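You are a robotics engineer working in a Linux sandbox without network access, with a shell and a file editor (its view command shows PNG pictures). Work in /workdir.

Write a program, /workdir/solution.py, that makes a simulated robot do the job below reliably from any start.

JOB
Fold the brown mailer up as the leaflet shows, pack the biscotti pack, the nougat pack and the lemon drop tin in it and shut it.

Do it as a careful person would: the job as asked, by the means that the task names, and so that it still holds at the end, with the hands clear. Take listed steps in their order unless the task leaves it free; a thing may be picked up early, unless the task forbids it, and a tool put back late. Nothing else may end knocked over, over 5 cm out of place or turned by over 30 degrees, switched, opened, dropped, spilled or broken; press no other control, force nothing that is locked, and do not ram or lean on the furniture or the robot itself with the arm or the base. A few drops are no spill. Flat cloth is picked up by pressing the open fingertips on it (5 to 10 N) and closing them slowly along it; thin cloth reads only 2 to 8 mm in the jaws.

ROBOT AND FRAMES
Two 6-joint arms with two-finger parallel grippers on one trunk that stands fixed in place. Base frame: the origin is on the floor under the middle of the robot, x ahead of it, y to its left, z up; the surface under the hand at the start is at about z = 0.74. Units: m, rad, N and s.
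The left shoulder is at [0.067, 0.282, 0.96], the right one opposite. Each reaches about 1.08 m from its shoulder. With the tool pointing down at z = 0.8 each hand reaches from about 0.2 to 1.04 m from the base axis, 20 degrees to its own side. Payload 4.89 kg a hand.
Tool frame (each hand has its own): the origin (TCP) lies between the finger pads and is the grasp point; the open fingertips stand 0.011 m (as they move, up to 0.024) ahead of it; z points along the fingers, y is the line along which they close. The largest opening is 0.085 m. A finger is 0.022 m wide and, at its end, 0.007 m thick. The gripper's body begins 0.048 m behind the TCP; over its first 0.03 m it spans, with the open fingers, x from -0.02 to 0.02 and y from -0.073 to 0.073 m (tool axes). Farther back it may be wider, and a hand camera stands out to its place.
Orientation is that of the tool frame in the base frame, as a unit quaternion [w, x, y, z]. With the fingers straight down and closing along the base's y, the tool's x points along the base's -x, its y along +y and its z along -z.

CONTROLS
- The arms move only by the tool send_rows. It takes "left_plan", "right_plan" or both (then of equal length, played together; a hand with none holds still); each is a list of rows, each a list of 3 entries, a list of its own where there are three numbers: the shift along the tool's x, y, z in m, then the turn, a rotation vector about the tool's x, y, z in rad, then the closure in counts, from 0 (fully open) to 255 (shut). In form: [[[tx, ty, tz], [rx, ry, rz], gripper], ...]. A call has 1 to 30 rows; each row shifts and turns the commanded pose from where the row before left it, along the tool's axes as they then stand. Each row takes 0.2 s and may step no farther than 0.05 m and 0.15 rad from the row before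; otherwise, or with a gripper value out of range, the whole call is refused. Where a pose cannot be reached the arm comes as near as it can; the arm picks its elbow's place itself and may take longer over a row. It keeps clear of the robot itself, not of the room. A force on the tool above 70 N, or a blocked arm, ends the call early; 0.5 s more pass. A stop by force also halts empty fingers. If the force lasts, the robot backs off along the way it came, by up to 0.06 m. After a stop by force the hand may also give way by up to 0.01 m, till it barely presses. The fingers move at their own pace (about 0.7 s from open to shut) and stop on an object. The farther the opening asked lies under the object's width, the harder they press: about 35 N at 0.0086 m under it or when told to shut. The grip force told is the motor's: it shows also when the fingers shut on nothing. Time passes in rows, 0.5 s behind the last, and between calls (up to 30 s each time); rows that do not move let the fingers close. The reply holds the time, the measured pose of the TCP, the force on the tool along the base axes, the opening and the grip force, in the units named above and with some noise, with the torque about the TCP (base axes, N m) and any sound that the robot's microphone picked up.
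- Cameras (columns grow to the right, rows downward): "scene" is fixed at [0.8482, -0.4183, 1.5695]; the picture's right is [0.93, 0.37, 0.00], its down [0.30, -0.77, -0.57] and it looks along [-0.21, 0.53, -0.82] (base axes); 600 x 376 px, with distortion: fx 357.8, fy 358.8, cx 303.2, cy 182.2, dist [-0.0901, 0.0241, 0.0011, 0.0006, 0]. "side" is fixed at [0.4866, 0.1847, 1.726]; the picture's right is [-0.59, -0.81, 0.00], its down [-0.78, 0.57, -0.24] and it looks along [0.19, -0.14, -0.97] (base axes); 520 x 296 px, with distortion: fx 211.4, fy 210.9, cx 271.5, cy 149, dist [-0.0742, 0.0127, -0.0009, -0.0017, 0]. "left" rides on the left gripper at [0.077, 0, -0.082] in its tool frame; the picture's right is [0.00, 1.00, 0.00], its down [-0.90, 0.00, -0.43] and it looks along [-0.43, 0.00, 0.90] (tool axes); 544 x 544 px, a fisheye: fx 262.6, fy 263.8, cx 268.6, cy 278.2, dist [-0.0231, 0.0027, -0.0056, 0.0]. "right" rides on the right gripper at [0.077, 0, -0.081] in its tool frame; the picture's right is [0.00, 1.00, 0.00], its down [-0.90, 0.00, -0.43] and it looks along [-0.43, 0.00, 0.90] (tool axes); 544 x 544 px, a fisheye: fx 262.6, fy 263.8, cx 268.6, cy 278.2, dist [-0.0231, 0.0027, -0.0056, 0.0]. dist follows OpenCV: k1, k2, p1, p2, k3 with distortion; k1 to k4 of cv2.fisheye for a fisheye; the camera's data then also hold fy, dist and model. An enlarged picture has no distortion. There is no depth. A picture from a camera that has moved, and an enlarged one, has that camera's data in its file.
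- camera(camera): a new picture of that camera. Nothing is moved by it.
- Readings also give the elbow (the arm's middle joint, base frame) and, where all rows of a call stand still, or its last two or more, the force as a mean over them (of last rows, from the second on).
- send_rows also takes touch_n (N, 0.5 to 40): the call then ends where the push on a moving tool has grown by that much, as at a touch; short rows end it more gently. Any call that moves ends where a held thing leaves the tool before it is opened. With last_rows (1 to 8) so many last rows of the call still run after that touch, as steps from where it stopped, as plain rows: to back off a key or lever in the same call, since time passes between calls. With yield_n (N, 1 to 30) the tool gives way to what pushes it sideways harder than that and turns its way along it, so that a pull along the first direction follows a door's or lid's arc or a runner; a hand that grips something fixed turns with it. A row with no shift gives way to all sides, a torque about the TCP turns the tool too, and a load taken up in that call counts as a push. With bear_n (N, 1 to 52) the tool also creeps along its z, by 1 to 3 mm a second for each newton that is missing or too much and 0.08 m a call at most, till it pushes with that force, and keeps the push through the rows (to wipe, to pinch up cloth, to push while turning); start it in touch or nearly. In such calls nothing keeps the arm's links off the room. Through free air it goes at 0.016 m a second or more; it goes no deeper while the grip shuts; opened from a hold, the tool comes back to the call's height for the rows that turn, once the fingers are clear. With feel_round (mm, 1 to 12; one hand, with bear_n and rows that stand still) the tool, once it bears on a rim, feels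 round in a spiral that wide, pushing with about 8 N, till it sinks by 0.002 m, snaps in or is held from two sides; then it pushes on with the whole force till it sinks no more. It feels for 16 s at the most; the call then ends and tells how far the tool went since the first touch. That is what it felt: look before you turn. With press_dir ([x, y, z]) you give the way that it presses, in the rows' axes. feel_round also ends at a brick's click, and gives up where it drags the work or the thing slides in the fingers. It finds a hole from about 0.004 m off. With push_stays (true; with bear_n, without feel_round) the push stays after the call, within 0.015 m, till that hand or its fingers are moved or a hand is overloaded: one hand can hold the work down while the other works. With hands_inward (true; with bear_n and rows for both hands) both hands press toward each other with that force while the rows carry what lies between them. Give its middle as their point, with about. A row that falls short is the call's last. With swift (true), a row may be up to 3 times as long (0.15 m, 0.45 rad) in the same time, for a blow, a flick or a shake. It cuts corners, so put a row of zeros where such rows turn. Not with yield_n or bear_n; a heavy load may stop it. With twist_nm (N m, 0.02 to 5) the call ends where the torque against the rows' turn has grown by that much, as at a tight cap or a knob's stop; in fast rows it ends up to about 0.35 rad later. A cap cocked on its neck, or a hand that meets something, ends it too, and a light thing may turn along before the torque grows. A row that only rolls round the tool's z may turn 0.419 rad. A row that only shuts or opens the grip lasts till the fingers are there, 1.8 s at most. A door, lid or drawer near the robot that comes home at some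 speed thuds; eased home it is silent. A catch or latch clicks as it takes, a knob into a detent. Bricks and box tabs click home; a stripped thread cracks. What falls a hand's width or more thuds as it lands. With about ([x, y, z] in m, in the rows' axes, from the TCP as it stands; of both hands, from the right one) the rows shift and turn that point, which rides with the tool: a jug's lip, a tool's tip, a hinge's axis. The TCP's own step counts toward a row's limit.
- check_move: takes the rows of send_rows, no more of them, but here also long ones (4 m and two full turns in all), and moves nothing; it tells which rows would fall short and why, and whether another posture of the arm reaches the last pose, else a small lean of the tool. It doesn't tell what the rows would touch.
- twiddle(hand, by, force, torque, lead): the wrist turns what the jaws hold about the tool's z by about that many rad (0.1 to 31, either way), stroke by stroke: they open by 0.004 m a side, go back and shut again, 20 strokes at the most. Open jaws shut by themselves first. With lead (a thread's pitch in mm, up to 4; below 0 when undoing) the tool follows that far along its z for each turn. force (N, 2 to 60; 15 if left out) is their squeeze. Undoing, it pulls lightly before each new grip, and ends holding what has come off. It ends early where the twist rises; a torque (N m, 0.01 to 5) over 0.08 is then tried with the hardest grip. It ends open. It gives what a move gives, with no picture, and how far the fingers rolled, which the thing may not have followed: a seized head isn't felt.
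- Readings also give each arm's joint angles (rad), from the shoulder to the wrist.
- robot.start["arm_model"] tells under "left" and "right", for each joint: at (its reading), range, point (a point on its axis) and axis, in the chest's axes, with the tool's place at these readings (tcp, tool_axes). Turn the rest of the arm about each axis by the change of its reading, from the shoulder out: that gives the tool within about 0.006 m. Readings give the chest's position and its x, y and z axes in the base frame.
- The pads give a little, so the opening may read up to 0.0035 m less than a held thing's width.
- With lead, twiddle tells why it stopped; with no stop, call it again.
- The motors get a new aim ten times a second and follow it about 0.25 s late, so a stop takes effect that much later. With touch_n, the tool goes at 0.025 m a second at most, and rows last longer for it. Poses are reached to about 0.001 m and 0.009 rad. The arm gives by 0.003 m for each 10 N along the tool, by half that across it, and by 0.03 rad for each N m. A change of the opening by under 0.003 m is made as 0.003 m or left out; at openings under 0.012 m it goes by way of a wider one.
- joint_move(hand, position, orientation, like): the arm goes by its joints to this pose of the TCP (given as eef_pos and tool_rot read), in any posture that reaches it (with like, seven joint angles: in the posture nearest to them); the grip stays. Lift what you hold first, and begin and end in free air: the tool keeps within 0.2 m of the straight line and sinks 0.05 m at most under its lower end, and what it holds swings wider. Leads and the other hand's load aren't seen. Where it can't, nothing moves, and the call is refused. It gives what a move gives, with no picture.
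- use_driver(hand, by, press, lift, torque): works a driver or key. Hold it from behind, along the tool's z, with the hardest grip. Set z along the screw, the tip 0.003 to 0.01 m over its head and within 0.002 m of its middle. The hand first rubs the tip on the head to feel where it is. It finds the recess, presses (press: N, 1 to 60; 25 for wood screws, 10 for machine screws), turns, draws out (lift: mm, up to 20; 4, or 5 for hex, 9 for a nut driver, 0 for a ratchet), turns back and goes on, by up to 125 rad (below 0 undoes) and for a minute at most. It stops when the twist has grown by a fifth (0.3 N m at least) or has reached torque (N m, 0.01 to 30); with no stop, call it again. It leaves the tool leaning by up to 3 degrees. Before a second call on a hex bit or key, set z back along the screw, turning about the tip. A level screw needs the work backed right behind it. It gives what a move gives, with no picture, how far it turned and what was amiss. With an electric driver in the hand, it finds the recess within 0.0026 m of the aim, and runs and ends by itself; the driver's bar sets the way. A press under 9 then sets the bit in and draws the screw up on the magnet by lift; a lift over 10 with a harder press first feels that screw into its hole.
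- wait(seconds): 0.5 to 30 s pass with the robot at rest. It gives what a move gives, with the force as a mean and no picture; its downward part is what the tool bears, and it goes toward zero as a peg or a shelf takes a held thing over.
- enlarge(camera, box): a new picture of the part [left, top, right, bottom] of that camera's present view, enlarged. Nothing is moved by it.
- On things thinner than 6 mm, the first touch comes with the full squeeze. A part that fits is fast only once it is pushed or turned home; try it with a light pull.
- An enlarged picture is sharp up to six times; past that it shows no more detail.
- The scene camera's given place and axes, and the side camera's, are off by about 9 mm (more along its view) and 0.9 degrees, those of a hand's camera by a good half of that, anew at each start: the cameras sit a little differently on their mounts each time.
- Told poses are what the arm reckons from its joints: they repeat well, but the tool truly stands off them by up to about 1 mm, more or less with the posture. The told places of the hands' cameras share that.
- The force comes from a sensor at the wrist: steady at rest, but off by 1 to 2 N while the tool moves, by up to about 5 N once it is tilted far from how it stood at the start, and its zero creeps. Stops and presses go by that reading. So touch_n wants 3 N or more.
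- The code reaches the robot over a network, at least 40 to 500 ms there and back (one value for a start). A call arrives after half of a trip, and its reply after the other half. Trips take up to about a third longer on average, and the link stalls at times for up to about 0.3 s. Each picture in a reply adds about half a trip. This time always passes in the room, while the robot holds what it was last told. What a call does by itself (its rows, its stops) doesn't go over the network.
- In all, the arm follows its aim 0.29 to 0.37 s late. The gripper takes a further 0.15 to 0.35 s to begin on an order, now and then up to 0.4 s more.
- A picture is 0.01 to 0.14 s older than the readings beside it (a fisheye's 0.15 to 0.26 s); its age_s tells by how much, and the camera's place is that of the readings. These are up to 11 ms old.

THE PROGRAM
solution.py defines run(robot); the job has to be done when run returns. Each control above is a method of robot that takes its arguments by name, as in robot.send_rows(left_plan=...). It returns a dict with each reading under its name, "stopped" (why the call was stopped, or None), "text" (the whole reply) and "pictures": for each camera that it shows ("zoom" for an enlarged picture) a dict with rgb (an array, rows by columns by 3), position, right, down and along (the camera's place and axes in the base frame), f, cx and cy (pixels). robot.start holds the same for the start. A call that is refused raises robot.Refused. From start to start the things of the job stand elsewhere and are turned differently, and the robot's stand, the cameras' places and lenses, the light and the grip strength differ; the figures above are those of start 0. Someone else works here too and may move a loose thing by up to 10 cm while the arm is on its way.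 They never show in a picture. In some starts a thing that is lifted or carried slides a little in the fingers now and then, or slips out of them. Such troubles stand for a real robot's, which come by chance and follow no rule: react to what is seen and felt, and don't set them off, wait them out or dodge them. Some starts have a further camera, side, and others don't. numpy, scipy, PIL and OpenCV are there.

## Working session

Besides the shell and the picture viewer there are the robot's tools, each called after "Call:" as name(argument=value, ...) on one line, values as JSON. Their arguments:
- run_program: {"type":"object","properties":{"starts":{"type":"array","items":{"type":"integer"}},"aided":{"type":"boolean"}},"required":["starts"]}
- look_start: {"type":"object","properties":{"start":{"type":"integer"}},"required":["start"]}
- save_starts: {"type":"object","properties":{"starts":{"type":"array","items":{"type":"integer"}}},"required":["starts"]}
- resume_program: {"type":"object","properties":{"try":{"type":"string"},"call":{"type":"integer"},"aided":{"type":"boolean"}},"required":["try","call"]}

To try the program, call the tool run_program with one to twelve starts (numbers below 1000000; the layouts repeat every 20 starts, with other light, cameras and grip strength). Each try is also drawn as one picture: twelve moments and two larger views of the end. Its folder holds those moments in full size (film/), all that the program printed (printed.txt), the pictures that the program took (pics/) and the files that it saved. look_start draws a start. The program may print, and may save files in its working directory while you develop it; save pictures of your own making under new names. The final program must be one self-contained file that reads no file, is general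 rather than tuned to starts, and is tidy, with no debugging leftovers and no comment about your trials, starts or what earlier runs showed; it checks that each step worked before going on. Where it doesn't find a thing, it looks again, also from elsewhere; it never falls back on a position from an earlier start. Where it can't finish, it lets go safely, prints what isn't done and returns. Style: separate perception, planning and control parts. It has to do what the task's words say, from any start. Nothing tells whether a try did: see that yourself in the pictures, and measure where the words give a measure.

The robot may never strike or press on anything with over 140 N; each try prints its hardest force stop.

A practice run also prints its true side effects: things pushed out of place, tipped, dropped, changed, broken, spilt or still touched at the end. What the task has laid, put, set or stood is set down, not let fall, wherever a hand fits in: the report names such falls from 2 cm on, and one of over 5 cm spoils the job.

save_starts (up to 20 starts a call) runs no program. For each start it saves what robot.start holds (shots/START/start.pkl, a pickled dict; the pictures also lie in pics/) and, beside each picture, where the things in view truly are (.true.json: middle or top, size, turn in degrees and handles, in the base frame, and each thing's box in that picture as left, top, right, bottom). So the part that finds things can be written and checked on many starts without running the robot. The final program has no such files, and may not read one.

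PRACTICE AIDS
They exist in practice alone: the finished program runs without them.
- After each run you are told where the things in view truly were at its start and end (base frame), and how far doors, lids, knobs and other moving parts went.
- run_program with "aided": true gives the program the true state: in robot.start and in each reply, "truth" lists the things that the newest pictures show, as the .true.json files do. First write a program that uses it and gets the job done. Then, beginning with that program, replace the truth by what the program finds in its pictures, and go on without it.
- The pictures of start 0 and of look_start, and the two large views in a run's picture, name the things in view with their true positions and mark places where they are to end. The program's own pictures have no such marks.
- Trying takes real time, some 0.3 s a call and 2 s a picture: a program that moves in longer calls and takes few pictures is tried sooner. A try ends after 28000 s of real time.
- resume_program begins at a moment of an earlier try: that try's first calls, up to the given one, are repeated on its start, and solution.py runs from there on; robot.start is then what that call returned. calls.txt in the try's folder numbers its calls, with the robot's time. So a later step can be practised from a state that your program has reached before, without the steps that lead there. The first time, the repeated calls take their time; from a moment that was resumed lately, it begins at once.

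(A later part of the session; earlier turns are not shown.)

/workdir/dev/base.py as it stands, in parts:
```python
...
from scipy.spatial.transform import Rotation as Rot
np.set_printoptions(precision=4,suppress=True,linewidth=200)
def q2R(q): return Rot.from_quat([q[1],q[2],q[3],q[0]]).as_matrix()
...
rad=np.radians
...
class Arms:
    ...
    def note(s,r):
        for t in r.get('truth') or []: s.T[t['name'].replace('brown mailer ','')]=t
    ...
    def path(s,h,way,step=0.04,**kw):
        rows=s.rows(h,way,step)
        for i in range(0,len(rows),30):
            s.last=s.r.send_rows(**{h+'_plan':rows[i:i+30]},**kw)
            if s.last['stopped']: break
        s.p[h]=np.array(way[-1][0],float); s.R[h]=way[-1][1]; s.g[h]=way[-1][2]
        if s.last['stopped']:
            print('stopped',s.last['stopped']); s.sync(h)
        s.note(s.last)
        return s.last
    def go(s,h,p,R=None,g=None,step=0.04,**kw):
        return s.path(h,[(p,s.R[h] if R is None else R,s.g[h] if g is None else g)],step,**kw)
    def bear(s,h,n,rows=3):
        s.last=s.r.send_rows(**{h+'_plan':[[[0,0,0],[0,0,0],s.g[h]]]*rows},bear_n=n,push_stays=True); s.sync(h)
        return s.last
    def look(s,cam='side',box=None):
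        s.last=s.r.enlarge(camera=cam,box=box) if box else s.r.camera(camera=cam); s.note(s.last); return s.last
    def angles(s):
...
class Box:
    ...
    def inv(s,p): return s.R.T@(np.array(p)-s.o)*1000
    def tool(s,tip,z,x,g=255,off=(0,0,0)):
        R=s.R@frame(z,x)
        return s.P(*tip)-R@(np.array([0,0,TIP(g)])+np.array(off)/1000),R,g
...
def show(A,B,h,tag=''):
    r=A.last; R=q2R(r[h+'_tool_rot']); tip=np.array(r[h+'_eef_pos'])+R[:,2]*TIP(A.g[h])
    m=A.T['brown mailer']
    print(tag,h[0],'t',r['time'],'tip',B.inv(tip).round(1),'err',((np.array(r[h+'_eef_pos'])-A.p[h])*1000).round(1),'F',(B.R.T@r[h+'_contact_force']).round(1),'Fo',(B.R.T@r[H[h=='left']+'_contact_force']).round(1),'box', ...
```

Call:
run_program(starts=[14], aided=true)

```text
start 14: the program crashed; ended at 31 s after 24 calls; force stops 0; side effects: treat box is still touched; picture: runs/004_start14/film.png
truly, at the start (base frame, m): brown mailer middle [0.603, -0.061, 0.741], turned -94.0 degrees; biscotti pack middle [0.499, 0.212, 0.751], turned -28.0 degrees; brown mailer inside top [0.607, -0.061, 0.743], turned -94.0 degrees; nougat pack middle [0.679, 0.192, 0.749], turned -55.0 degrees; lemon drop tin middle [0.482, -0.339, 0.75], turned 53.0 degrees; brown mailer left inner wall middle [0.617, 0.13, 0.741], turned to 0.0 degrees (shut 90.0, open 0.0); brown mailer left wall top middle [0.614, 0.098, 0.741], turned to 0.0 degrees (shut 90.0, open 0.0); brown mailer left outer wall middle [0.612, 0.066, 0.741], turned to -0.0 degrees (shut 90.0, open 0.0); brown mailer left back ear middle [0.693, 0.052, 0.741], turned to 0.0 degrees (shut 90.0, open 0.0); brown mailer right inner wall middle [0.59, -0.252, 0.741], turned to 0.0 degrees (shut 90.0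, open 0.0); brown mailer left front ear middle [0.53, 0.063, 0.741], turned to -0.0 degrees (shut 90.0, open 0.0); brown mailer right wall top middle [0.592, -0.221, 0.741], turned to 0.0 degrees (shut 90.0, open 0.0); brown mailer right outer wall middle [0.594, -0.188, 0.741], turned to -0.0 degrees (shut 90.0, open 0.0); brown mailer right back ear middle [0.676, -0.185, 0.741], turned to 0.0 degrees (shut 90.0, open 0.0); brown mailer left lid wing middle [0.775, 0.035, 0.741], turned to 0.0 degrees (shut 90.0, open 0.0); brown mailer right front ear middle [0.513, -0.174, 0.741], turned to -0.0 degrees (shut 90.0, open 0.0)
truly, at the end (base frame, m): brown mailer middle [0.606, -0.064, 0.741], turned -93.0 degrees; biscotti pack middle [0.499, 0.212, 0.751], turned -28.0 degrees; brown mailer inside top [0.61, -0.064, 0.743], turned -93.0 degrees; nougat pack middle [0.679, 0.192, 0.749], turned -55.0 degrees; lemon drop tin middle [0.482, -0.339, 0.75], turned 53.0 degrees; brown mailer left outer wall middle [0.613, 0.063, 0.742], turned to 0.0 degrees (shut 90.0, open 0.0); brown mailer left back ear middle [0.694, 0.05, 0.742], turned to 0.0 degrees (shut 90.0, open 0.0); brown mailer back wall middle [0.689, -0.069, 0.742], turned to 0.0 degrees (shut 90.0, open 0.0); brown mailer front wall middle [0.523, -0.059, 0.742], turned to 0.0 degrees (shut 90.0, open 0.0); brown mailer left wall top middle [0.615, 0.095, 0.742], turned to -0.0 degrees (shut 90.0, open 0.0); brown mailer right front ear middle [0.518, -0.178, 0.742], turned to 0.0 degrees (shut 90.0, open 0.0); brown mailer left front ear middle [0.531, 0.059, 0.742], turned to 0.0 degrees (shut 90.0, open 0.0); brown mailer left inner wall middle [0.617, 0.127, 0.742], turned to -0.0 degrees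 (shut 90.0, open 0.0); brown mailer left lid wing middle [0.777, 0.034, 0.742], turned to 0.0 degrees (shut 90.0, open 0.0); brown mailer lid middle [0.77, -0.074, 0.742], turned to -0.0 degrees (shut 90.0, open 0.0); brown mailer right outer wall middle [0.599, -0.191, 0.742], turned to 0.0 degrees (shut 90.0, open 0.0)
truly, parts that move: brown mailer left inner wall turns from 90 (shut) to 0 (open) degrees: 0 at the start, 0 to 0 on the way, -0 at the end; brown mailer left wall top turns from 90 (shut) to 0 (open) degrees: 0 at the start, 0 to 0 on the way, -0 at the end; brown mailer left outer wall turns from 90 (shut) to 0 (open) degrees: -0 at the start, -0 to -0 on the way, 0 at the end; brown mailer left back ear turns from 90 (shut) to 0 (open) degrees: 0 at the start, 0 to 0 on the way, 0 at the end; brown mailer right inner wall turns from 90 (shut) to 0 (open) degrees: 0 at the start, 0 to 0 on the way, 0 at the end; brown mailer left front ear turns from 90 (shut) to 0 (open) degrees: -0 at the start, -0 to -0 on the way, 0 at the end; brown mailer right wall top turns from 90 (shut) to 0 (open) degrees: 0 at the start, 0 to 0 on the way, 0 at the end; brown mailer right outer wall turns from 90 (shut) to 0 (open) degrees: -0 at the start, -0 to -0 on the way, 0 at the end
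got
table r t 12.7 tip [  50.2 -136.2    0. ] err [0. 0. 0.] F [-0.3 -0.1  0.3] Fo [-4.8 -2.  15.1] box [2. 1. 1.] -94.0 {}
wait r t 14.1 tip [  50.1 -136.1    0.2] err [0.1 0.  0.2] F [-0.5 -0.3  0.3] Fo [-4.6 -2.1 15. ] box [2. 1. 1.] -94.0 {}
up r t 15.9 tip [  50.1 -136.1    0.1] err [ 0.1  0.  -0.4] F [-0.5 -0.2  0.3] Fo [-4.5 -2.2 15.1] box [2. 1. 1.] -94.0 {}
stopped stopped in row 1 (right hand): the force on the tool changed by as much as was asked; the commanded pose now lies on the row's line, as far along as the tool got
edge r t 17.8 tip [  50.8 -121.6    0.6] err [0. 0. 0.] F [-0.7 -0.3 -0.6] Fo [-3.1  0.3 14.2] box [3. 3. 1.] -93.0 {}
a3 r t 19.4 tip [  49.8 -120.9    2.7] err [ 0.1  1.  -0.9] F [-0.2 -0.2  0. ] Fo [-3.2  0.2 14.5] box [3. 3. 1.] -93.0 {}
a6 r t 20.6 tip [  50.  -121.1    6. ] err [-0.3  0.9 -0.6] F [-0.3 -0.  -0.3] Fo [-3.2  0.4 14.3] box [3. 3. 1.] -93.0 {}
a10 r t 21.7 tip [  50.  -119.8   10.6] err [0.4 0.8 0. ] F [-0.4 -0.5 -0.6] Fo [-2.8  0.3 14.1] box [3. 3. 1.] -93.0 {}
a15 r t 22.8 tip [  50.1 -118.6   15.2] err [ 0.4  0.7 -0.3] F [-0.2 -0.2 -0.4] Fo [-3.   0.3 14.5] box [3. 3. 1.] -93.0 {}
a20 r t 24.0 tip [  49.9 -117.5   19.7] err [ 0.1  0.9 -0.6] F [ 0.1 -0.6 -0.3] Fo [-3.1  0.3 14.5] box [3. 3. 1.] -93.0 {}
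a30 r t 25.1 tip [  50.3 -113.4   29. ] err [ 0.   0.5 -0.3] F [-0.9 -0.3 -0.1] Fo [-2.9  0.2 14.4] box [3. 3. 1.] -93.0 {}
a40 r t 26.2 tip [  50.1 -107.4   37.5] err [ 0.3  0.7 -0.1] F [-0.2 -0.4  0. ] Fo [-2.9  0.3 14.6] box [3. 3. 1.] -93.0 {}
a50 r t 27.4 tip [  49.8 -101.    44.3] err [-0.4  1.1 -0.3] F [-0.3 -0.2  0.1] Fo [-2.7  0.  14.7] box [3. 3. 1.] -93.0 {}
a60 r t 28.5 tip [ 50.4 -92.2  49.7] err [ 0.1  0.4 -0.7] F [-0.5 -0.5  0.2] Fo [-3.1  0.5 14.2] box [3. 3. 1.] -93.0 {}
back r t 30.4 tip [  50.4 -132.3   49.7] err [ 0.   0.5 -0.7] F [-0.7 -0.   0.6] Fo [-2.8  0.7 14.2] box [3. 3. 1.] -93.0 {}
Traceback (most recent call last):
  File "solution.py", line 92, in run
    A.look('scene',[220,170,380,300]); show(A,B,'right','back')
                                       ~~~~^^^^^^^^^^^^^^^^^^^^
  File "solution.py", line 66, in show
    r=A.last; R=q2R(r[h+'_tool_rot']); tip=np.array(r[h+'_eef_pos'])+R[:,2]*TIP(A.g[h])
                    ~^^^^^^^^^^^^^^^
KeyError: 'right_tool_rot'
```

```bash
cd /workdir; cat > dev/last.sh <<'EOF'
#!/bin/bash
ls -d /workdir/runs/* | sort -V | tail -${1:-1}
EOF
chmod +x dev/last.sh; cat > dev/mont.py <<'EOF'
import sys,glob,cv2,numpy as np,subprocess
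# mont.py [run|-] pattern cols width [slice]
run=sys.argv[1]
if run=='-': run=subprocess.check_output('/workdir/dev/last.sh').decode().strip()
else: run=glob.glob(f'/workdir/runs/{run}*')[0]
fs=sorted(glob.glob(f'{run}/{sys.argv[2]}'),key=lambda f:(int(''.join(c for c in f.split('/')[-1].split('_')[0] if c.isdigit()) or 0),f))
if len(sys.argv)>5: fs=eval('fs['+sys.argv[5]+']')
cols=int(sys.argv[3]); w=int(sys.argv[4]); ims=[]
for f in fs:
    im=cv2.imread(f); im=cv2.resize(im,(w,int(im.shape[0]*w/im.shape[1])),interpolation=cv2.INTER_AREA if w<im.shape[1] else cv2.INTER_CUBIC)
    cv2.putText(im,f.split('/')[-1][:-4],(3,14),0,0.45,(0,255,255)); ims.append(im)
rows=[]
for i in range(0,len(ims),cols):
    r=ims[i:i+cols]; h=max(a.shape[0] for a in r)
    r=[np.pad(a,((0,h-a.shape[0]),(0,0),(0,0))) for a in r]+[np.zeros((h,w,3),np.uint8)]*(cols-len(r)); rows.append(np.hstack(r))
cv2.imwrite('/workdir/tmp/a.png',np.vstack(rows)); print(len(fs),'pictures')
EOF
cat $(dev/last.sh)/printed.txt | grep -v -e joint -e elbow -e chest -e ^right_ ; python3 dev/mont.py - 'pics/*zoom.png' 2 600
```

```text
stopped stopped in row 1 (left hand): the force on the tool changed by as much as was asked; the commanded pose now lies on the row's line, as far along as the tool got
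touch l t 5.5 tip [-49.6  24.9   4.8] err [0. 0. 0.] F [1.5 0.4 1.7] Fo [ 0.1 -0.2  0.3] box [0. 0. 1.] -94.0 {}
time: 5.5
left_eef_pos: [0.6321, -0.0011, 0.7655]
left_tool_rot: [-0.008, 0.035, 0.964, -0.264]
left_contact_force: [0.3, -1.5, 1.7]
left_ft_torque: [0.19, 0.07, -0.08]
left_opening: 0.0
left_finger_force: 26.6
stopped in row 1 (left hand): the force on the tool changed by as much as was asked; the commanded pose now lies on the row's line, as far along as the tool got
bear l t 7.0 tip [-47.8  25.8   3.6] err [0. 0. 0.] F [-4.2 -2.9 13.2] Fo [0.5 0.1 0.4] box [0. 0. 1.] -94.0 {}
time: 7.0
left_eef_pos: [0.6328, -0.0029, 0.7642]
left_tool_rot: [-0.007, 0.035, 0.964, -0.265]
left_contact_force: [-2.6, 4.4, 13.2]
left_mean force: [-2.09, 3.42, 10.85]
left_still pressing with: 15
left_ft_torque: [0.09, 0.13, -0.08]
left_opening: 0.0
left_finger_force: 26.1
 r t 11.1 tip [  49.6 -135.8    8.4] err [-0.7  0.5  0.4] F [ 0.  -0.3  0.6] Fo [-4.6 -2.6 15.5] box [2. 1. 1.] -94.0 {}
stopped stopped in row 1 (right hand): the force on the tool changed by as much as was asked; the commanded pose now lies on the row's line, as far along as the tool got
table r t 12.7 tip [  50.2 -136.2    0. ] err [0. 0. 0.] F [-0.3 -0.1  0.3] Fo [-4.8 -2.  15.1] box [2. 1. 1.] -94.0 {}
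wait r t 14.1 tip [  50.1 -136.1    0.2] err [0.1 0.  0.2] F [-0.5 -0.3  0.3] Fo [-4.6 -2.1 15. ] box [2. 1. 1.] -94.0 {}
up r t 15.9 tip [  50.1 -136.1    0.1] err [ 0.1  0.  -0.4] F [-0.5 -0.2  0.3] Fo [-4.5 -2.2 15.1] box [2. 1. 1.] -94.0 {}
stopped stopped in row 1 (right hand): the force on the tool changed by as much as was asked; the commanded pose now lies on the row's line, as far along as the tool got
edge r t 17.8 tip [  50.8 -121.6    0.6] err [0. 0. 0.] F [-0.7 -0.3 -0.6] Fo [-3.1  0.3 14.2] box [3. 3. 1.] -93.0 {}
a3 r t 19.4 tip [  49.8 -120.9    2.7] err [ 0.1  1.  -0.9] F [-0.2 -0.2  0. ] Fo [-3.2  0.2 14.5] box [3. 3. 1.] -93.0 {}
a6 r t 20.6 tip [  50.  -121.1    6. ] err [-0.3  0.9 -0.6] F [-0.3 -0.  -0.3] Fo [-3.2  0.4 14.3] box [3. 3. 1.] -93.0 {}
a10 r t 21.7 tip [  50.  -119.8   10.6] err [0.4 0.8 0. ] F [-0.4 -0.5 -0.6] Fo [-2.8  0.3 14.1] box [3. 3. 1.] -93.0 {}
a15 r t 22.8 tip [  50.1 -118.6   15.2] err [ 0.4  0.7 -0.3] F [-0.2 -0.2 -0.4] Fo [-3.   0.3 14.5] box [3. 3. 1.] -93.0 {}
a20 r t 24.0 tip [  49.9 -117.5   19.7] err [ 0.1  0.9 -0.6] F [ 0.1 -0.6 -0.3] Fo [-3.1  0.3 14.5] box [3. 3. 1.] -93.0 {}
a30 r t 25.1 tip [  50.3 -113.4   29. ] err [ 0.   0.5 -0.3] F [-0.9 -0.3 -0.1] Fo [-2.9  0.2 14.4] box [3. 3. 1.] -93.0 {}
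a40 r t 26.2 tip [  50.1 -107.4   37.5] err [ 0.3  0.7 -0.1] F [-0.2 -0.4  0. ] Fo [-2.9  0.3 14.6] box [3. 3. 1.] -93.0 {}
a50 r t 27.4 tip [  49.8 -101.    44.3] err [-0.4  1.1 -0.3] F [-0.3 -0.2  0.1] Fo [-2.7  0.  14.7] box [3. 3. 1.] -93.0 {}
a60 r t 28.5 tip [ 50.4 -92.2  49.7] err [ 0.1  0.4 -0.7] F [-0.5 -0.5  0.2] Fo [-3.1  0.5 14.2] box [3. 3. 1.] -93.0 {}
back r t 30.4 tip [  50.4 -132.3   49.7] err [ 0.   0.5 -0.7] F [-0.7 -0.   0.6] Fo [-2.8  0.7 14.2] box [3. 3. 1.] -93.0 {}
Traceback (most recent call last):
  File "solution.py", line 92, in run
    A.look('scene',[220,170,380,300]); show(A,B,'right','back')
                                       ~~~~^^^^^^^^^^^^^^^^^^^^
  File "solution.py", line 66, in show
    r=A.last; R=q2R(r[h+'_tool_rot']); tip=np.array(r[h+'_eef_pos'])+R[:,2]*TIP(A.g[h])
                    ~^^^^^^^^^^^^^^^
KeyError: 'right_tool_rot'
4 pictures
```

View /workdir/tmp/a.png

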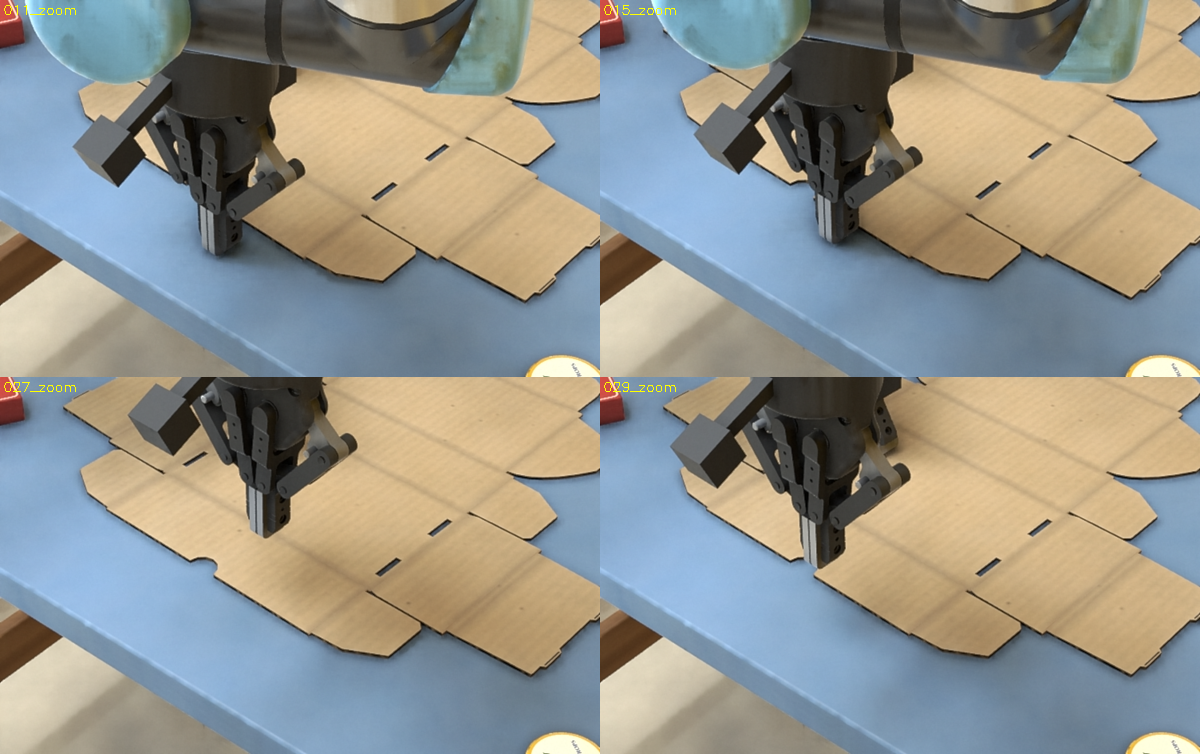

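```bash
cd /workdir; python3 - <<'EOF'
s=open('dev/base.py').read()
s=s.replace("bear_n=n,push_stays=True)","bear_n=n,push_stays=True,press_dir=(s.R[h].T@[0,0,-1]).tolist())")
s=s.replace("s.last=s.r.enlarge(camera=cam,box=box) if box else s.r.camera(camera=cam); s.note(s.last); return s.last","r=s.r.enlarge(camera=cam,box=box) if box else s.r.camera(camera=cam); s.note(r); s.last={**s.last,**r}; return r")
s=s.replace("print('stopped',s.last['stopped'])","print('stopped',s.last['stopped'][:70])")
open('dev/base.py','w').write(s)
EOF
cat dev/base.py > solution.py; cat >> solution.py <<'EOF'
def run(robot):
    A=Arms(robot); B=Box(A)
    zl=[0.55,-0.35,-0.75]
    A.go('left',*B.tool((-30,25,100),zl,[-1,-1,0]))
    A.go('left',*B.tool((-30,25,12),zl,[-1,-1,0]))
    r=A.go('left',A.p['left']+[0,0,-0.02],touch_n=4); show(A,B,'left','touch')
    r=A.bear('left',25); show(A,B,'left','bear')
    zr=[-0.0,0,-1]
    X=-25
    A.go('right',*B.tool((X,-135,60),zr,[0,-1,0]))
    A.go('right',*B.tool((X,-135,8),zr,[0,-1,0])); show(A,B,'right')
    A.go('right',*B.tool((X,-135,-5),zr,[0,-1,0]),touch_n=3); show(A,B,'right','table')
    A.go('right',A.p['right']+B.R@[0,0.02,0.0002],touch_n=3); show(A,B,'right','edge')
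    A.look('scene',[260,190,340,260])
    for k in range(4):
        A.go('right',A.p['right']+B.R@[0,0.0005,0]); show(A,B,'right','push')
        if (B.R.T@A.last['right_contact_force'])[1]<-5: break
    p0=A.p['right'].copy()
    for a in (2,4,6,10,15,20,30,40,50,60):
        A.go('right',p0+B.R@[0,0.0575*(1-np.cos(rad(a)))+0.0005,0.0575*np.sin(rad(a))]); show(A,B,'right',f'a{a}')
        if a==6: A.look('scene',[260,190,340,260])
    A.look('scene',[220,170,380,300])
    A.go('right',A.p['right']+B.R@[0,-0.04,0]); show(A,B,'right','back')
    A.look('scene',[220,170,380,300]); show(A,B,'right','back')
EOF
```

```text
(no output)
```

Call:
run_program(starts=[14], aided=true)

```text
start 14: the program ran to its end; ended at 36 s after 27 calls; force stops 0; side effects: treat box is still touched; picture: runs/005_start14/film.png
truly, at the start (base frame, m): brown mailer middle [0.603, -0.061, 0.741], turned -94.0 degrees; biscotti pack middle [0.499, 0.212, 0.751], turned -28.0 degrees; brown mailer inside top [0.607, -0.061, 0.743], turned -94.0 degrees; nougat pack middle [0.679, 0.192, 0.749], turned -55.0 degrees; lemon drop tin middle [0.482, -0.339, 0.75], turned 53.0 degrees; brown mailer left inner wall middle [0.617, 0.13, 0.741], turned to 0.0 degrees (shut 90.0, open 0.0); brown mailer left wall top middle [0.614, 0.098, 0.741], turned to 0.0 degrees (shut 90.0, open 0.0); brown mailer left outer wall middle [0.612, 0.066, 0.741], turned to -0.0 degrees (shut 90.0, open 0.0); brown mailer left back ear middle [0.693, 0.052, 0.741], turned to 0.0 degrees (shut 90.0, open 0.0); brown mailer right inner wall middle [0.59, -0.252, 0.741], turned to 0.0 degrees (shut 90.0, open 0.0); brown mailer left front ear middle [0.53, 0.063, 0.741],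 turned to -0.0 degrees (shut 90.0, open 0.0); brown mailer right wall top middle [0.592, -0.221, 0.741], turned to 0.0 degrees (shut 90.0, open 0.0); brown mailer right outer wall middle [0.594, -0.188, 0.741], turned to -0.0 degrees (shut 90.0, open 0.0); brown mailer right back ear middle [0.676, -0.185, 0.741], turned to 0.0 degrees (shut 90.0, open 0.0); brown mailer left lid wing middle [0.775, 0.035, 0.741], turned to 0.0 degrees (shut 90.0, open 0.0); brown mailer right front ear middle [0.513, -0.174, 0.741], turned to -0.0 degrees (shut 90.0, open 0.0)
truly, at the end (base frame, m): brown mailer middle [0.604, -0.061, 0.741], turned -94.0 degrees; biscotti pack middle [0.499, 0.212, 0.751], turned -28.0 degrees; brown mailer inside top [0.608, -0.061, 0.743], turned -94.0 degrees; nougat pack middle [0.679, 0.192, 0.749], turned -55.0 degrees; lemon drop tin middle [0.482, -0.339, 0.75], turned 53.0 degrees; brown mailer back wall middle [0.687, -0.067, 0.741], turned to 0.0 degrees (shut 90.0, open 0.0); brown mailer left back ear middle [0.693, 0.051, 0.742], turned to 0.0 degrees (shut 90.0, open 0.0); brown mailer left outer wall middle [0.613, 0.066, 0.741], turned to 0.0 degrees (shut 90.0, open 0.0); brown mailer front wall middle [0.521, -0.055, 0.742], turned to 0.0 degrees (shut 90.0, open 0.0); brown mailer left wall top middle [0.615, 0.098, 0.742], turned to -0.0 degrees (shut 90.0, open 0.0); brown mailer left front ear middle [0.531, 0.063, 0.742], turned to 0.0 degrees (shut 90.0, open 0.0); brown mailer lid middle [0.768, -0.073, 0.741], turned to -0.0 degrees (shut 90.0, open 0.0); brown mailer left lid wing middle [0.776, 0.035, 0.742], turned to 0.0 degrees (shut 90.0, open 0.0); brown mailer left inner wall middle [0.617, 0.13, 0.742],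 turned to -0.0 degrees (shut 90.0, open 0.0); brown mailer right back ear middle [0.677, -0.185, 0.742], turned to 0.0 degrees (shut 90.0, open 0.0); brown mailer right front ear middle [0.514, -0.174, 0.742], turned to 0.0 degrees (shut 90.0, open 0.0)
truly, parts that move: brown mailer left inner wall turns from 90 (shut) to 0 (open) degrees: 0 at the start, 0 to 0 on the way, -0 at the end; brown mailer left wall top turns from 90 (shut) to 0 (open) degrees: 0 at the start, 0 to 0 on the way, -0 at the end; brown mailer left outer wall turns from 90 (shut) to 0 (open) degrees: -0 at the start, -0 to -0 on the way, 0 at the end; brown mailer left back ear turns from 90 (shut) to 0 (open) degrees: 0 at the start, 0 to 0 on the way, 0 at the end; brown mailer right inner wall turns from 90 (shut) to 0 (open) degrees: 0 at the start, 0 to 0 on the way, 0 at the end; brown mailer left front ear turns from 90 (shut) to 0 (open) degrees: -0 at the start, -0 to -0 on the way, 0 at the end; brown mailer right wall top turns from 90 (shut) to 0 (open) degrees: 0 at the start, 0 to 0 on the way, 0 at the end; brown mailer right outer wall turns from 90 (shut) to 0 (open) degrees: -0 at the start, -0 to -0 on the way, 0 at the end
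135.2    7.9] err [-0.2 -0.4 -0.1] F [-0.3 -0.1  0.4] Fo [ 1.  -5.8 25.7] box [0. 0. 1.] -94.0 {}
stopped stopped in row 1 (right hand): the force on the tool changed by as muc
table r t 14.0 tip [ -24.8 -134.9   -0.4] err [0. 0. 0.] F [-0.3 -0.   0.8] Fo [ 0.7 -5.3 24.7] box [0. 0. 1.] -94.0 {}
stopped stopped in row 1 (right hand): the force on the tool changed by as muc
edge r t 15.3 tip [ -24.6 -133.8   -0.3] err [0. 0. 0.] F [-0.6  0.4  0.5] Fo [ 0.5 -5.  24.4] box [0. 0. 1.] -94.0 {}
push r t 17.2 tip [ -24.5 -132.8    0.1] err [ 0.6 -0.2  0.4] F [-0.8  0.  -0.1] Fo [ 0.8 -5.5 24.9] box [0. 0. 1.] -94.0 {}
push r t 18.4 tip [ -24.7 -132.    -0.2] err [ 0.9 -0.   0.1] F [-0.5 -0.7  1.3] Fo [ 0.6 -5.2 24.9] box [0. 0. 1.] -94.0 {}
push r t 19.5 tip [ -24.7 -131.9   -0.2] err [0.4 0.  0.1] F [-0.8 -0.2  1.1] Fo [ 0.8 -5.4 25. ] box [0. 0. 1.] -94.0 {}
push r t 20.6 tip [ -24.4 -131.     0.2] err [ 0.9 -0.3  0.5] F [-0.4 -0.   0. ] Fo [ 0.6 -5.2 24.8] box [0. 0. 1.] -94.0 {}
a2 r t 21.9 tip [ -24.4 -130.8    1.7] err [ 0.6 -0.2 -0. ] F [ 0.1 -0.6 -0.5] Fo [ 0.7 -4.8 24.5] box [0. 0. 1.] -94.0 {}
a4 r t 23.2 tip [ -24.4 -130.6    3.6] err [ 0.7 -0.3 -0.1] F [-0.2 -0.6 -0.4] Fo [ 1.  -4.6 24.5] box [0. 0. 1.] -94.0 {}
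a6 r t 24.3 tip [ -24.3 -130.9    5.4] err [ 0.2 -0.3 -0.3] F [-0.3 -0.5 -0.3] Fo [ 0.7 -5.  24.9] box [0. 0. 1.] -94.0 {}
a10 r t 26.1 tip [ -24.3 -130.1    9.6] err [ 0.4 -0.4 -0.1] F [-0.6 -0.8  0.1] Fo [ 0.9 -4.5 24.2] box [0. 0. 1.] -94.0 {}
a15 r t 27.2 tip [ -24.2 -129.    14.8] err [ 0.4 -0.5  0.2] F [ 0.2 -0.1 -0.4] Fo [ 0.7 -4.8 24.7] box [0. 0. 1.] -94.0 {}
a20 r t 28.4 tip [ -24.6 -127.2   19.3] err [ 0.7 -0.1 -0.1] F [ 0.  -0.2 -0.1] Fo [ 1.  -4.6 24.8] box [-0.  1.  1.] -94.0 {}
a30 r t 29.5 tip [ -24.7 -123.3   28.2] err [ 0.3  0.  -0.2] F [-0.5 -0.4  0.2] Fo [ 0.8 -4.7 24.8] box [-0.  1.  1.] -94.0 {}
a40 r t 30.6 tip [ -24.1 -117.9   36.9] err [-0.  -0.5  0.2] F [ 0.  -0.5 -0.5] Fo [ 0.6 -4.8 25.2] box [-0.  1.  1.] -94.0 {}
a50 r t 31.9 tip [ -24.5 -110.2   44.2] err [ 0.6 -0.2  0.5] F [-0.3 -0.  -0.2] Fo [ 1.1 -4.6 24.4] box [-0.  1.  1.] -94.0 {}
a60 r t 33.0 tip [ -23.8 -102.    49.3] err [ 0.6 -0.9 -0.2] F [ 0.  -0.1  0.1] Fo [ 0.8 -4.6 24.9] box [-0.  1.  1.] -94.0 {}
back r t 34.9 tip [ -24.1 -142.2   49.8] err [ 0.3 -0.5  0.3] F [-0.5  0.6  0.3] Fo [ 0.8 -4.  24.2] box [-0.  1.  1.] -94.0 {}
back r t 34.9 tip [ -24.1 -142.2   49.8] err [ 0.3 -0.5  0.3] F [-0.5  0.6  0.3] Fo [ 0.8 -4.  24.2] box [-0.  1.  1.] -94.0 {}
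```

```bash
cd /workdir; head -12 $(dev/last.sh)/printed.txt ; python3 dev/mont.py - 'pics/*zoom.png' 2 600
```

```text
stopped stopped in row 1 (left hand): the force on the tool changed by as much
touch l t 5.8 tip [-29.6  25.4   6.6] err [0. 0. 0.] F [1.6 1.6 0.6] Fo [-0.2 -0.   0.1] box [0. 0. 1.] -94.0 {}
bear l t 7.3 tip [-29.8  25.2   6. ] err [0. 0. 0.] F [ 0.3 -5.8 24.7] Fo [-0.3 -0.1  0.3] box [0. 0. 1.] -94.0 {}
 r t 12.4 tip [ -24.5 -135.2    7.9] err [-0.2 -0.4 -0.1] F [-0.3 -0.1  0.4] Fo [ 1.  -5.8 25.7] box [0. 0. 1.] -94.0 {}
stopped stopped in row 1 (right hand): the force on the tool changed by as muc
table r t 14.0 tip [ -24.8 -134.9   -0.4] err [0. 0. 0.] F [-0.3 -0.   0.8] Fo [ 0.7 -5.3 24.7] box [0. 0. 1.] -94.0 {}
stopped stopped in row 1 (right hand): the force on the tool changed by as muc
edge r t 15.3 tip [ -24.6 -133.8   -0.3] err [0. 0. 0.] F [-0.6  0.4  0.5] Fo [ 0.5 -5.  24.4] box [0. 0. 1.] -94.0 {}
push r t 17.2 tip [ -24.5 -132.8    0.1] err [ 0.6 -0.2  0.4] F [-0.8  0.  -0.1] Fo [ 0.8 -5.5 24.9] box [0. 0. 1.] -94.0 {}
push r t 18.4 tip [ -24.7 -132.    -0.2] err [ 0.9 -0.   0.1] F [-0.5 -0.7  1.3] Fo [ 0.6 -5.2 24.9] box [0. 0. 1.] -94.0 {}
push r t 19.5 tip [ -24.7 -131.9   -0.2] err [0.4 0.  0.1] F [-0.8 -0.2  1.1] Fo [ 0.8 -5.4 25. ] box [0. 0. 1.] -94.0 {}
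push r t 20.6 tip [ -24.4 -131.     0.2] err [ 0.9 -0.3  0.5] F [-0.4 -0.   0. ] Fo [ 0.6 -5.2 24.8] box [0. 0. 1.] -94.0 {}
4 pictures
```

View /workdir/tmp/a.png

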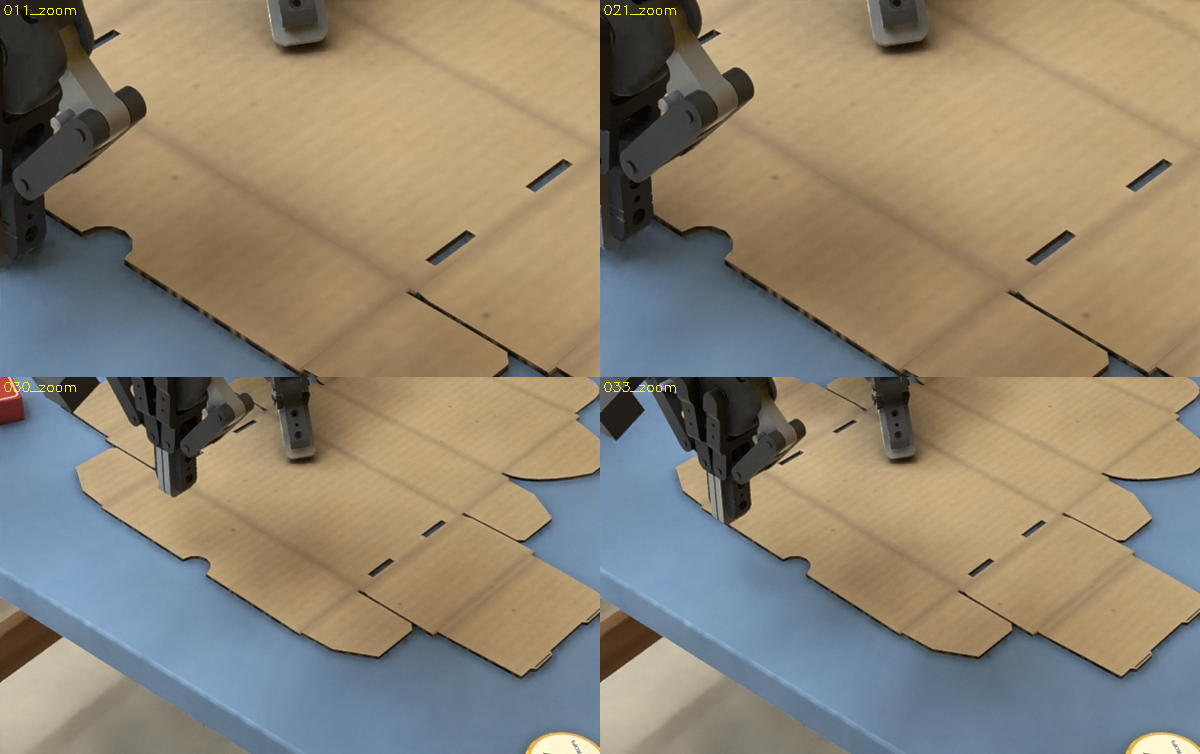

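```bash
cd /workdir; python3 - <<'EOF'
s=open('dev/base.py').read()
s=s.replace("np.set_printoptions(","_log=open('log.txt','w')\nimport builtins\ndef print(*a): builtins.print(*a,file=_log,flush=True)\nnp.set_printoptions(",1)
s=s.replace("print('stopped',s.last['stopped'][:70])","(None if 'as much' in s.last['stopped'] else print('stopped',s.last['stopped'][:170]))")
s=s.replace("'err',((np.array(r[h+'_eef_pos'])-A.p[h])*1000).round(1),","")
s=s.replace("h[0],'t',r['time'],","h[0],")
s=s.replace("'box',B.inv(m['centre']).round(0),m['yaw']","'box',B.inv(m['centre']).round(0)[:2],m['yaw']")
open('dev/base.py','w').write(s)
EOF
cat dev/base.py > solution.py; cat >> solution.py <<'EOF'
def run(robot):
    A=Arms(robot); B=Box(A)
    zl=[0.55,-0.35,-0.75]
    A.go('left',*B.tool((-30,25,100),zl,[-1,-1,0]))
    A.go('left',*B.tool((-30,25,12),zl,[-1,-1,0]))
    r=A.go('left',A.p['left']+[0,0,-0.02],touch_n=4)
    r=A.bear('left',25); show(A,B,'left','bear')
    X=-25
    A.go('right',*B.tool((X,-135,60),[0,0,-1],[0,-1,0]))
    for name,zr,xr in (('side0',[0,0,-1],[0,-1,0]),('side20',[0,0.36,-1],[0,-1,0]),('back0',[0,0,-1],[1,0,0]),('back10',[0,0.17,-1],[1,0,0]),('back45',[0,1,-1],[1,0,0])):
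        print('==',name)
        A.go('right',*B.tool((X,-132,40),zr,xr))
        A.go('right',*B.tool((X,-132,10),zr,xr))
        A.go('right',A.p['right']+[0,0,-0.02],touch_n=3); show(A,B,'right','table')
        A.go('right',A.p['right']+[0,0,0.0006])
        A.go('right',A.p['right']+B.R@[0,0.025,0],touch_n=4); show(A,B,'right','edge')
        for k in range(5):
            A.go('right',A.p['right']+B.R@[0,0.0007,0]); show(A,B,'right','push')
            if (B.R.T@A.last['right_contact_force'])[1]<-4: break
        p0=A.p['right'].copy()
        for a in (3,10,20,40):
            A.go('right',p0+B.R@[0,0.0575*(1-np.cos(rad(a)))+0.0005,0.0575*np.sin(rad(a))])
            if a==10: A.look('scene',[240,180,340,270])
            show(A,B,'right',f'a{a}')
        A.go('right',A.p['right']+B.R@[0,-0.04,0]); show(A,B,'right','back')
        if A.T['front wall']['now']>3: break
EOF
```

```text
(no output)
```

Call:
run_program(starts=[14], aided=true)

```text
start 14: the program ran to its end; ended at 109 s after 84 calls; force stops 0; side effects: treat box is still touched; picture: runs/006_start14/film.png
truly, at the start (base frame, m): brown mailer middle [0.603, -0.061, 0.741], turned -94.0 degrees; biscotti pack middle [0.499, 0.212, 0.751], turned -28.0 degrees; brown mailer inside top [0.607, -0.061, 0.743], turned -94.0 degrees; nougat pack middle [0.679, 0.192, 0.749], turned -55.0 degrees; lemon drop tin middle [0.482, -0.339, 0.75], turned 53.0 degrees; brown mailer left inner wall middle [0.617, 0.13, 0.741], turned to 0.0 degrees (shut 90.0, open 0.0); brown mailer left wall top middle [0.614, 0.098, 0.741], turned to 0.0 degrees (shut 90.0, open 0.0); brown mailer left outer wall middle [0.612, 0.066, 0.741], turned to -0.0 degrees (shut 90.0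, open 0.0); brown mailer left back ear middle [0.693, 0.052, 0.741], turned to 0.0 degrees (shut 90.0, open 0.0); brown mailer right inner wall middle [0.59, -0.252, 0.741], turned to 0.0 degrees (shut 90.0, open 0.0); brown mailer left front ear middle [0.53, 0.063, 0.741], turned to -0.0 degrees (shut 90.0, open 0.0); brown mailer right wall top middle [0.592, -0.221, 0.741], turned to 0.0 degrees (shut 90.0, open 0.0); brown mailer right outer wall middle [0.594, -0.188, 0.741], turned to -0.0 degrees (shut 90.0, open 0.0); brown mailer right back ear middle [0.676, -0.185, 0.741], turned to 0.0 degrees (shut 90.0, open 0.0); brown mailer left lid wing middle [0.775, 0.035, 0.741], turned to 0.0 degrees (shut 90.0, open 0.0); brown mailer right front ear middle [0.513, -0.174, 0.741], turned to -0.0 degrees (shut 90.0, open 0.0)
truly, at the end (base frame, m): brown mailer middle [0.604, -0.061, 0.741], turned -94.0 degrees; biscotti pack middle [0.499, 0.212, 0.751], turned -28.0 degrees; brown mailer inside top [0.608, -0.061, 0.743], turned -94.0 degrees; nougat pack middle [0.679, 0.192, 0.749], turned -55.0 degrees; lemon drop tin middle [0.482, -0.339, 0.75], turned 53.0 degrees; brown mailer back wall middle [0.687, -0.067, 0.742], turned to 0.0 degrees (shut 90.0, open 0.0); brown mailer front wall middle [0.522, -0.055, 0.742], turned to -0.0 degrees (shut 90.0, open 0.0); brown mailer left back ear middle [0.694, 0.051, 0.742], turned to 0.0 degrees (shut 90.0, open 0.0); brown mailer left outer wall middle [0.613, 0.066, 0.741], turned to 0.0 degrees (shut 90.0, open 0.0); brown mailer left wall top middle [0.616, 0.098, 0.742], turned to -0.0 degrees (shut 90.0, open 0.0); brown mailer left front ear middle [0.531, 0.063, 0.742], turned to 0.0 degrees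 (shut 90.0, open 0.0); brown mailer lid middle [0.768, -0.073, 0.742], turned to -0.0 degrees (shut 90.0, open 0.0); brown mailer left lid wing middle [0.777, 0.035, 0.742], turned to 0.0 degrees (shut 90.0, open 0.0); brown mailer left inner wall middle [0.618, 0.13, 0.742], turned to -0.0 degrees (shut 90.0, open 0.0); brown mailer right front ear middle [0.515, -0.174, 0.742], turned to 0.0 degrees (shut 90.0, open 0.0); brown mailer right back ear middle [0.677, -0.185, 0.742], turned to 0.0 degrees (shut 90.0, open 0.0)
truly, parts that move: brown mailer left inner wall turns from 90 (shut) to 0 (open) degrees: 0 at the start, 0 to 0 on the way, -0 at the end; brown mailer left wall top turns from 90 (shut) to 0 (open) degrees: 0 at the start, 0 to 0 on the way, -0 at the end; brown mailer left outer wall turns from 90 (shut) to 0 (open) degrees: -0 at the start, -0 to -0 on the way, 0 at the end; brown mailer left back ear turns from 90 (shut) to 0 (open) degrees: 0 at the start, 0 to 0 on the way, 0 at the end; brown mailer right inner wall turns from 90 (shut) to 0 (open) degrees: 0 at the start, 0 to 0 on the way, 0 at the end; brown mailer left front ear turns from 90 (shut) to 0 (open) degrees: -0 at the start, -0 to -0 on the way, 0 at the end; brown mailer right wall top turns from 90 (shut) to 0 (open) degrees: 0 at the start, 0 to 0 on the way, 0 at the end; brown mailer right outer wall turns from 90 (shut) to 0 (open) degrees: -0 at the start, -0 to -0 on the way, 0 at the end
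```

```bash
cd /workdir; cat $(dev/last.sh)/log.txt ; python3 dev/mont.py - 'pics/*zoom.png' 3 500
```

```text
bear l tip [-29.8  25.2   6. ] F [ 0.3 -5.8 24.7] Fo [-0.3 -0.1  0.3] box [0. 0.] -94.0 {}
== side0
table r tip [ -24.7 -132.4   -0.3] F [-0.5 -0.2 -0.3] Fo [ 0.6 -5.4 24.6] box [0. 0.] -94.0 {}
edge r tip [ -24.4 -125.     0.2] F [-0.6 -0.  -0.1] Fo [ 0.6 -4.8 24.5] box [0. 0.] -94.0 {}
push r tip [ -24.4 -124.3    0.6] F [-0.5  0.4 -0.4] Fo [ 0.9 -5.3 24.9] box [0. 0.] -94.0 {}
push r tip [ -24.4 -124.3    0.6] F [-0.6  0.4 -0.2] Fo [ 0.4 -5.  24.8] box [0. 0.] -94.0 {}
push r tip [ -24.9 -122.9    0.3] F [-0.2 -0.2  0.2] Fo [ 0.9 -4.9 24.8] box [0. 0.] -94.0 {}
push r tip [ -25.  -122.4    0.5] F [-0.5 -1.8  0.6] Fo [ 0.9 -4.9 24.8] box [-0.  1.] -94.0 {}
push r tip [ -25.  -122.3    0.5] F [-0.7 -2.1  0.5] Fo [ 0.8 -4.8 24.9] box [-0.  1.] -94.0 {}
a3 r tip [ -23.9 -122.3    2.6] F [-1.2 -4.5 -0.8] Fo [ 1.  -4.3 24.1] box [-0.  1.] -94.0 {'front wall': 1.7}
a10 r tip [ -24.7 -120.2   10.2] F [-0.3 -0.6 -0.7] Fo [ 0.8 -4.6 24.7] box [-0.  1.] -94.0 {'front wall': 1.3}
a20 r tip [ -24.  -117.8   19.8] F [ 0.  -0.4  0.1] Fo [ 0.8 -4.3 24.5] box [-0.  1.] -94.0 {'front wall': 1.3}
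a40 r tip [ -24.4 -107.7   37. ] F [-0.4 -0.  -0.2] Fo [ 0.7 -4.1 24. ] box [-0.  1.] -94.0 {'front wall': 1.3}
back r tip [ -24.3 -147.2   37.6] F [-0.4  0.1  0.3] Fo [ 1.  -4.2 24.6] box [-0.  1.] -94.0 {'front wall': 1.3}
== side20
table r tip [ -25.6 -132.3    3.5] F [-0.4 -0.6  0.4] Fo [ 0.5 -4.4 24.7] box [-0.  1.] -94.0 {'front wall': 1.3}
edge r tip [ -25.6 -108.     3.7] F [ 0.1 -0.4  0.6] Fo [ 0.9 -3.6 24.2] box [-0.  1.] -94.0 {}
push r tip [ -25.7 -107.7    3.7] F [-0.2 -2.7  1.5] Fo [ 1.2 -3.6 24.2] box [-0.  1.] -94.0 {}
push r tip [ -25.5 -107.3    4. ] F [-0.3 -3.3  1.8] Fo [ 1.2 -3.6 24.2] box [-0.  1.] -94.0 {}
push r tip [ -25.8 -106.5    4. ] F [-0.3 -3.4  2. ] Fo [ 1.1 -3.3 24. ] box [-0.  1.] -94.0 {}
push r tip [ -25.5 -106.     4.5] F [-0.4 -3.3  1.8] Fo [ 0.9 -3.3 23.9] box [-0.  1.] -94.0 {}
push r tip [ -25.4 -105.5    4.6] F [-0.8 -3.2  1.8] Fo [ 1.1 -3.5 24.3] box [-0.  1.] -94.0 {}
a3 r tip [ -25.  -103.7    6.5] F [ 0.1 -0.3 -0.2] Fo [ 1.1 -3.8 24.4] box [-0.  1.] -94.0 {}
a10 r tip [ -25.4 -102.7   13.1] F [-0.1 -0.9 -0.6] Fo [ 1.4 -2.  23.4] box [-0.  1.] -94.0 {}
a20 r tip [ -25.2 -100.1   22.9] F [-0.7 -0.5 -0.7] Fo [ 1.  -1.9 24. ] box [-0.  1.] -94.0 {}
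a40 r tip [-25.7 -90.3  40.9] F [-0.5 -0.6 -0.7] Fo [ 1.3 -1.8 23.6] box [-0.  1.] -94.0 {}
back r tip [ -25.5 -129.8   40.7] F [-0.2 -0.3 -0.8] Fo [ 1.2 -1.8 23.4] box [-0.  1.] -94.0 {}
== back0
table r tip [ -24.7 -132.6   -0.3] F [0.2 0.2 0.1] Fo [ 1.2 -2.4 26. ] box [-0.  1.] -94.0 {}
edge r tip [ -24.5 -124.5   -0.3] F [0.2 0.3 0.5] Fo [ 1.1 -2.1 25.9] box [-0.  1.] -94.0 {}
push r tip [ -24.6 -123.9    0.5] F [-0.1  0.2  0.5] Fo [ 1.2 -2.4 26.2] box [-0.  1.] -94.0 {}
push r tip [ -24.6 -123.9    0.4] F [-0.2  0.3  0.4] Fo [ 1.6 -2.8 26.1] box [-0.  1.] -94.0 {}
push r tip [ -24.5 -122.7    0.7] F [-0.   0.1  0.4] Fo [ 1.4 -2.7 26.3] box [-0.  1.] -94.0 {}
push r tip [ -24.6 -121.9    0.3] F [-0.1 -0.1  0.2] Fo [ 1.6 -2.4 26.4] box [-0.  1.] -94.0 {}
push r tip [ -25.1 -121.6    0.2] F [-0.1 -0.3  0. ] Fo [ 1.6 -2.2 26.2] box [-0.  1.] -94.0 {}
a3 r tip [ -25.  -120.5    3. ] F [ 0.1 -0.4 -0.3] Fo [ 1.4 -2.4 26.4] box [-0.  1.] -94.0 {}
a10 r tip [ -25.  -119.9   10.1] F [ 0.1 -0.3 -0.1] Fo [ 1.5 -2.2 25.7] box [-0.  1.] -94.0 {}
a20 r tip [ -24.5 -117.3   19.9] F [ 0.  -0.1 -0.2] Fo [ 1.6 -2.3 26.2] box [-0.  1.] -94.0 {}
a40 r tip [ -24.7 -107.7   37.2] F [ 0.1 -0.6 -0.1] Fo [ 1.6 -2.1 25.8] box [-0.  1.] -94.0 {}
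back r tip [ -24.8 -147.4   37. ] F [-0.6  0.1  0. ] Fo [ 1.4 -1.4 23.2] box [-0.  1.] -94.0 {}
== back10
table r tip [ -24.6 -132.6    0.4] F [-0.9 -0.4  0. ] Fo [ 1.5 -1.8 23.7] box [-0.  1.] -94.0 {}
edge r tip [ -25.2 -114.7    1.7] F [0.3 0.8 2.1] Fo [ 1.3 -1.7 23.5] box [-0.  1.] -94.0 {}
push r tip [ -25.2 -114.7    1.7] F [0.  1.  2.2] Fo [ 1.4 -1.9 23.8] box [-0.  1.] -94.0 {}
push r tip [ -25.2 -114.9    1.6] F [-0.3 -1.7  2.6] Fo [ 1.7 -1.7 23.7] box [-0.  1.] -94.0 {}
push r tip [ -25.2 -114.8    1.6] F [-0.3 -1.8  2.6] Fo [ 1.5 -1.7 23.7] box [-0.  1.] -94.0 {}
push r tip [ -25.4 -114.5    1.6] F [ 1.  -2.4  3.9] Fo [ 1.7 -1.5 23.3] box [-0.  1.] -94.0 {}
push r tip [ -25.3 -113.5    1.9] F [-0.4 -2.4  3.2] Fo [ 1.3 -2.1 25.8] box [-0.  1.] -94.0 {}
a3 r tip [ -25.1 -112.2    4.2] F [ 0.  -0.5 -0.2] Fo [ 1.3 -2.7 26.6] box [-0.  1.] -94.0 {}
a10 r tip [ -25.2 -110.4   10.8] F [-0.5 -0.2 -0.4] Fo [ 1.3 -2.4 26.2] box [-0.  1.] -94.0 {}
a20 r tip [ -25.3 -107.9   20.4] F [ 0.4 -0.8 -0.2] Fo [ 1.7 -2.5 26.3] box [-0.  1.] -94.0 {}
a40 r tip [-25.8 -98.9  38.1] F [-0.6 -0.1 -0.5] Fo [ 1.5 -2.4 26.1] box [-0.  1.] -94.0 {}
back r tip [ -25.3 -138.1   37.7] F [ 0.2 -0.4 -0.4] Fo [ 1.4 -1.9 25.7] box [-0.  1.] -94.0 {}
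== back45
table r tip [ -24.8 -133.8    3.1] F [-0.2 -1.  -1. ] Fo [ 1.1 -2.4 26.2] box [-0.  1.] -94.0 {}
edge r tip [ -25.  -108.4    4.5] F [-0.1 -2.5  1.3] Fo [ 1.3 -2.5 26.7] box [-0.  1.] -94.0 {}
push r tip [ -25.  -108.     4.6] F [-0.5 -2.9  1.5] Fo [ 1.4 -2.4 26.1] box [-0.  1.] -94.0 {}
push r tip [ -24.8 -107.5    4.8] F [-0.1 -3.5  2.5] Fo [ 1.5 -2.4 26. ] box [-0.  1.] -94.0 {}
push r tip [ -25.3 -107.1    5.3] F [ 0.3 -3.6  4.3] Fo [ 2.  -2.3 26.1] box [-0.  1.] -94.0 {}
push r tip [ -25.2 -106.6    5.6] F [-0.6 -4.5  4.2] Fo [ 1.6 -2.  26.2] box [-0.  1.] -94.0 {}
a3 r tip [ -25.4 -104.5    6.3] F [-0.  -1.2 -1. ] Fo [ 1.5 -2.7 26.6] box [-0.  1.] -94.0 {}
a10 r tip [ -25.3 -104.1   13.7] F [-0.3 -1.2 -1.2] Fo [ 1.5 -2.  25.9] box [-0.  1.] -94.0 {}
a20 r tip [ -25.1 -101.6   23.6] F [-0.1 -1.2 -1.3] Fo [ 1.7 -2.3 26.6] box [-0.  1.] -94.0 {}
a40 r tip [-24.6 -91.1  40.2] F [ 0.2 -1.4 -0.8] Fo [ 1.3 -2.4 26.7] box [-0.  1.] -94.0 {}
back r tip [ -25.3 -131.2   40.6] F [ 0.  -0.6 -0.6] Fo [ 1.5 -1.5 23.4] box [-0.  1.] -94.0 {}
5 pictures
```

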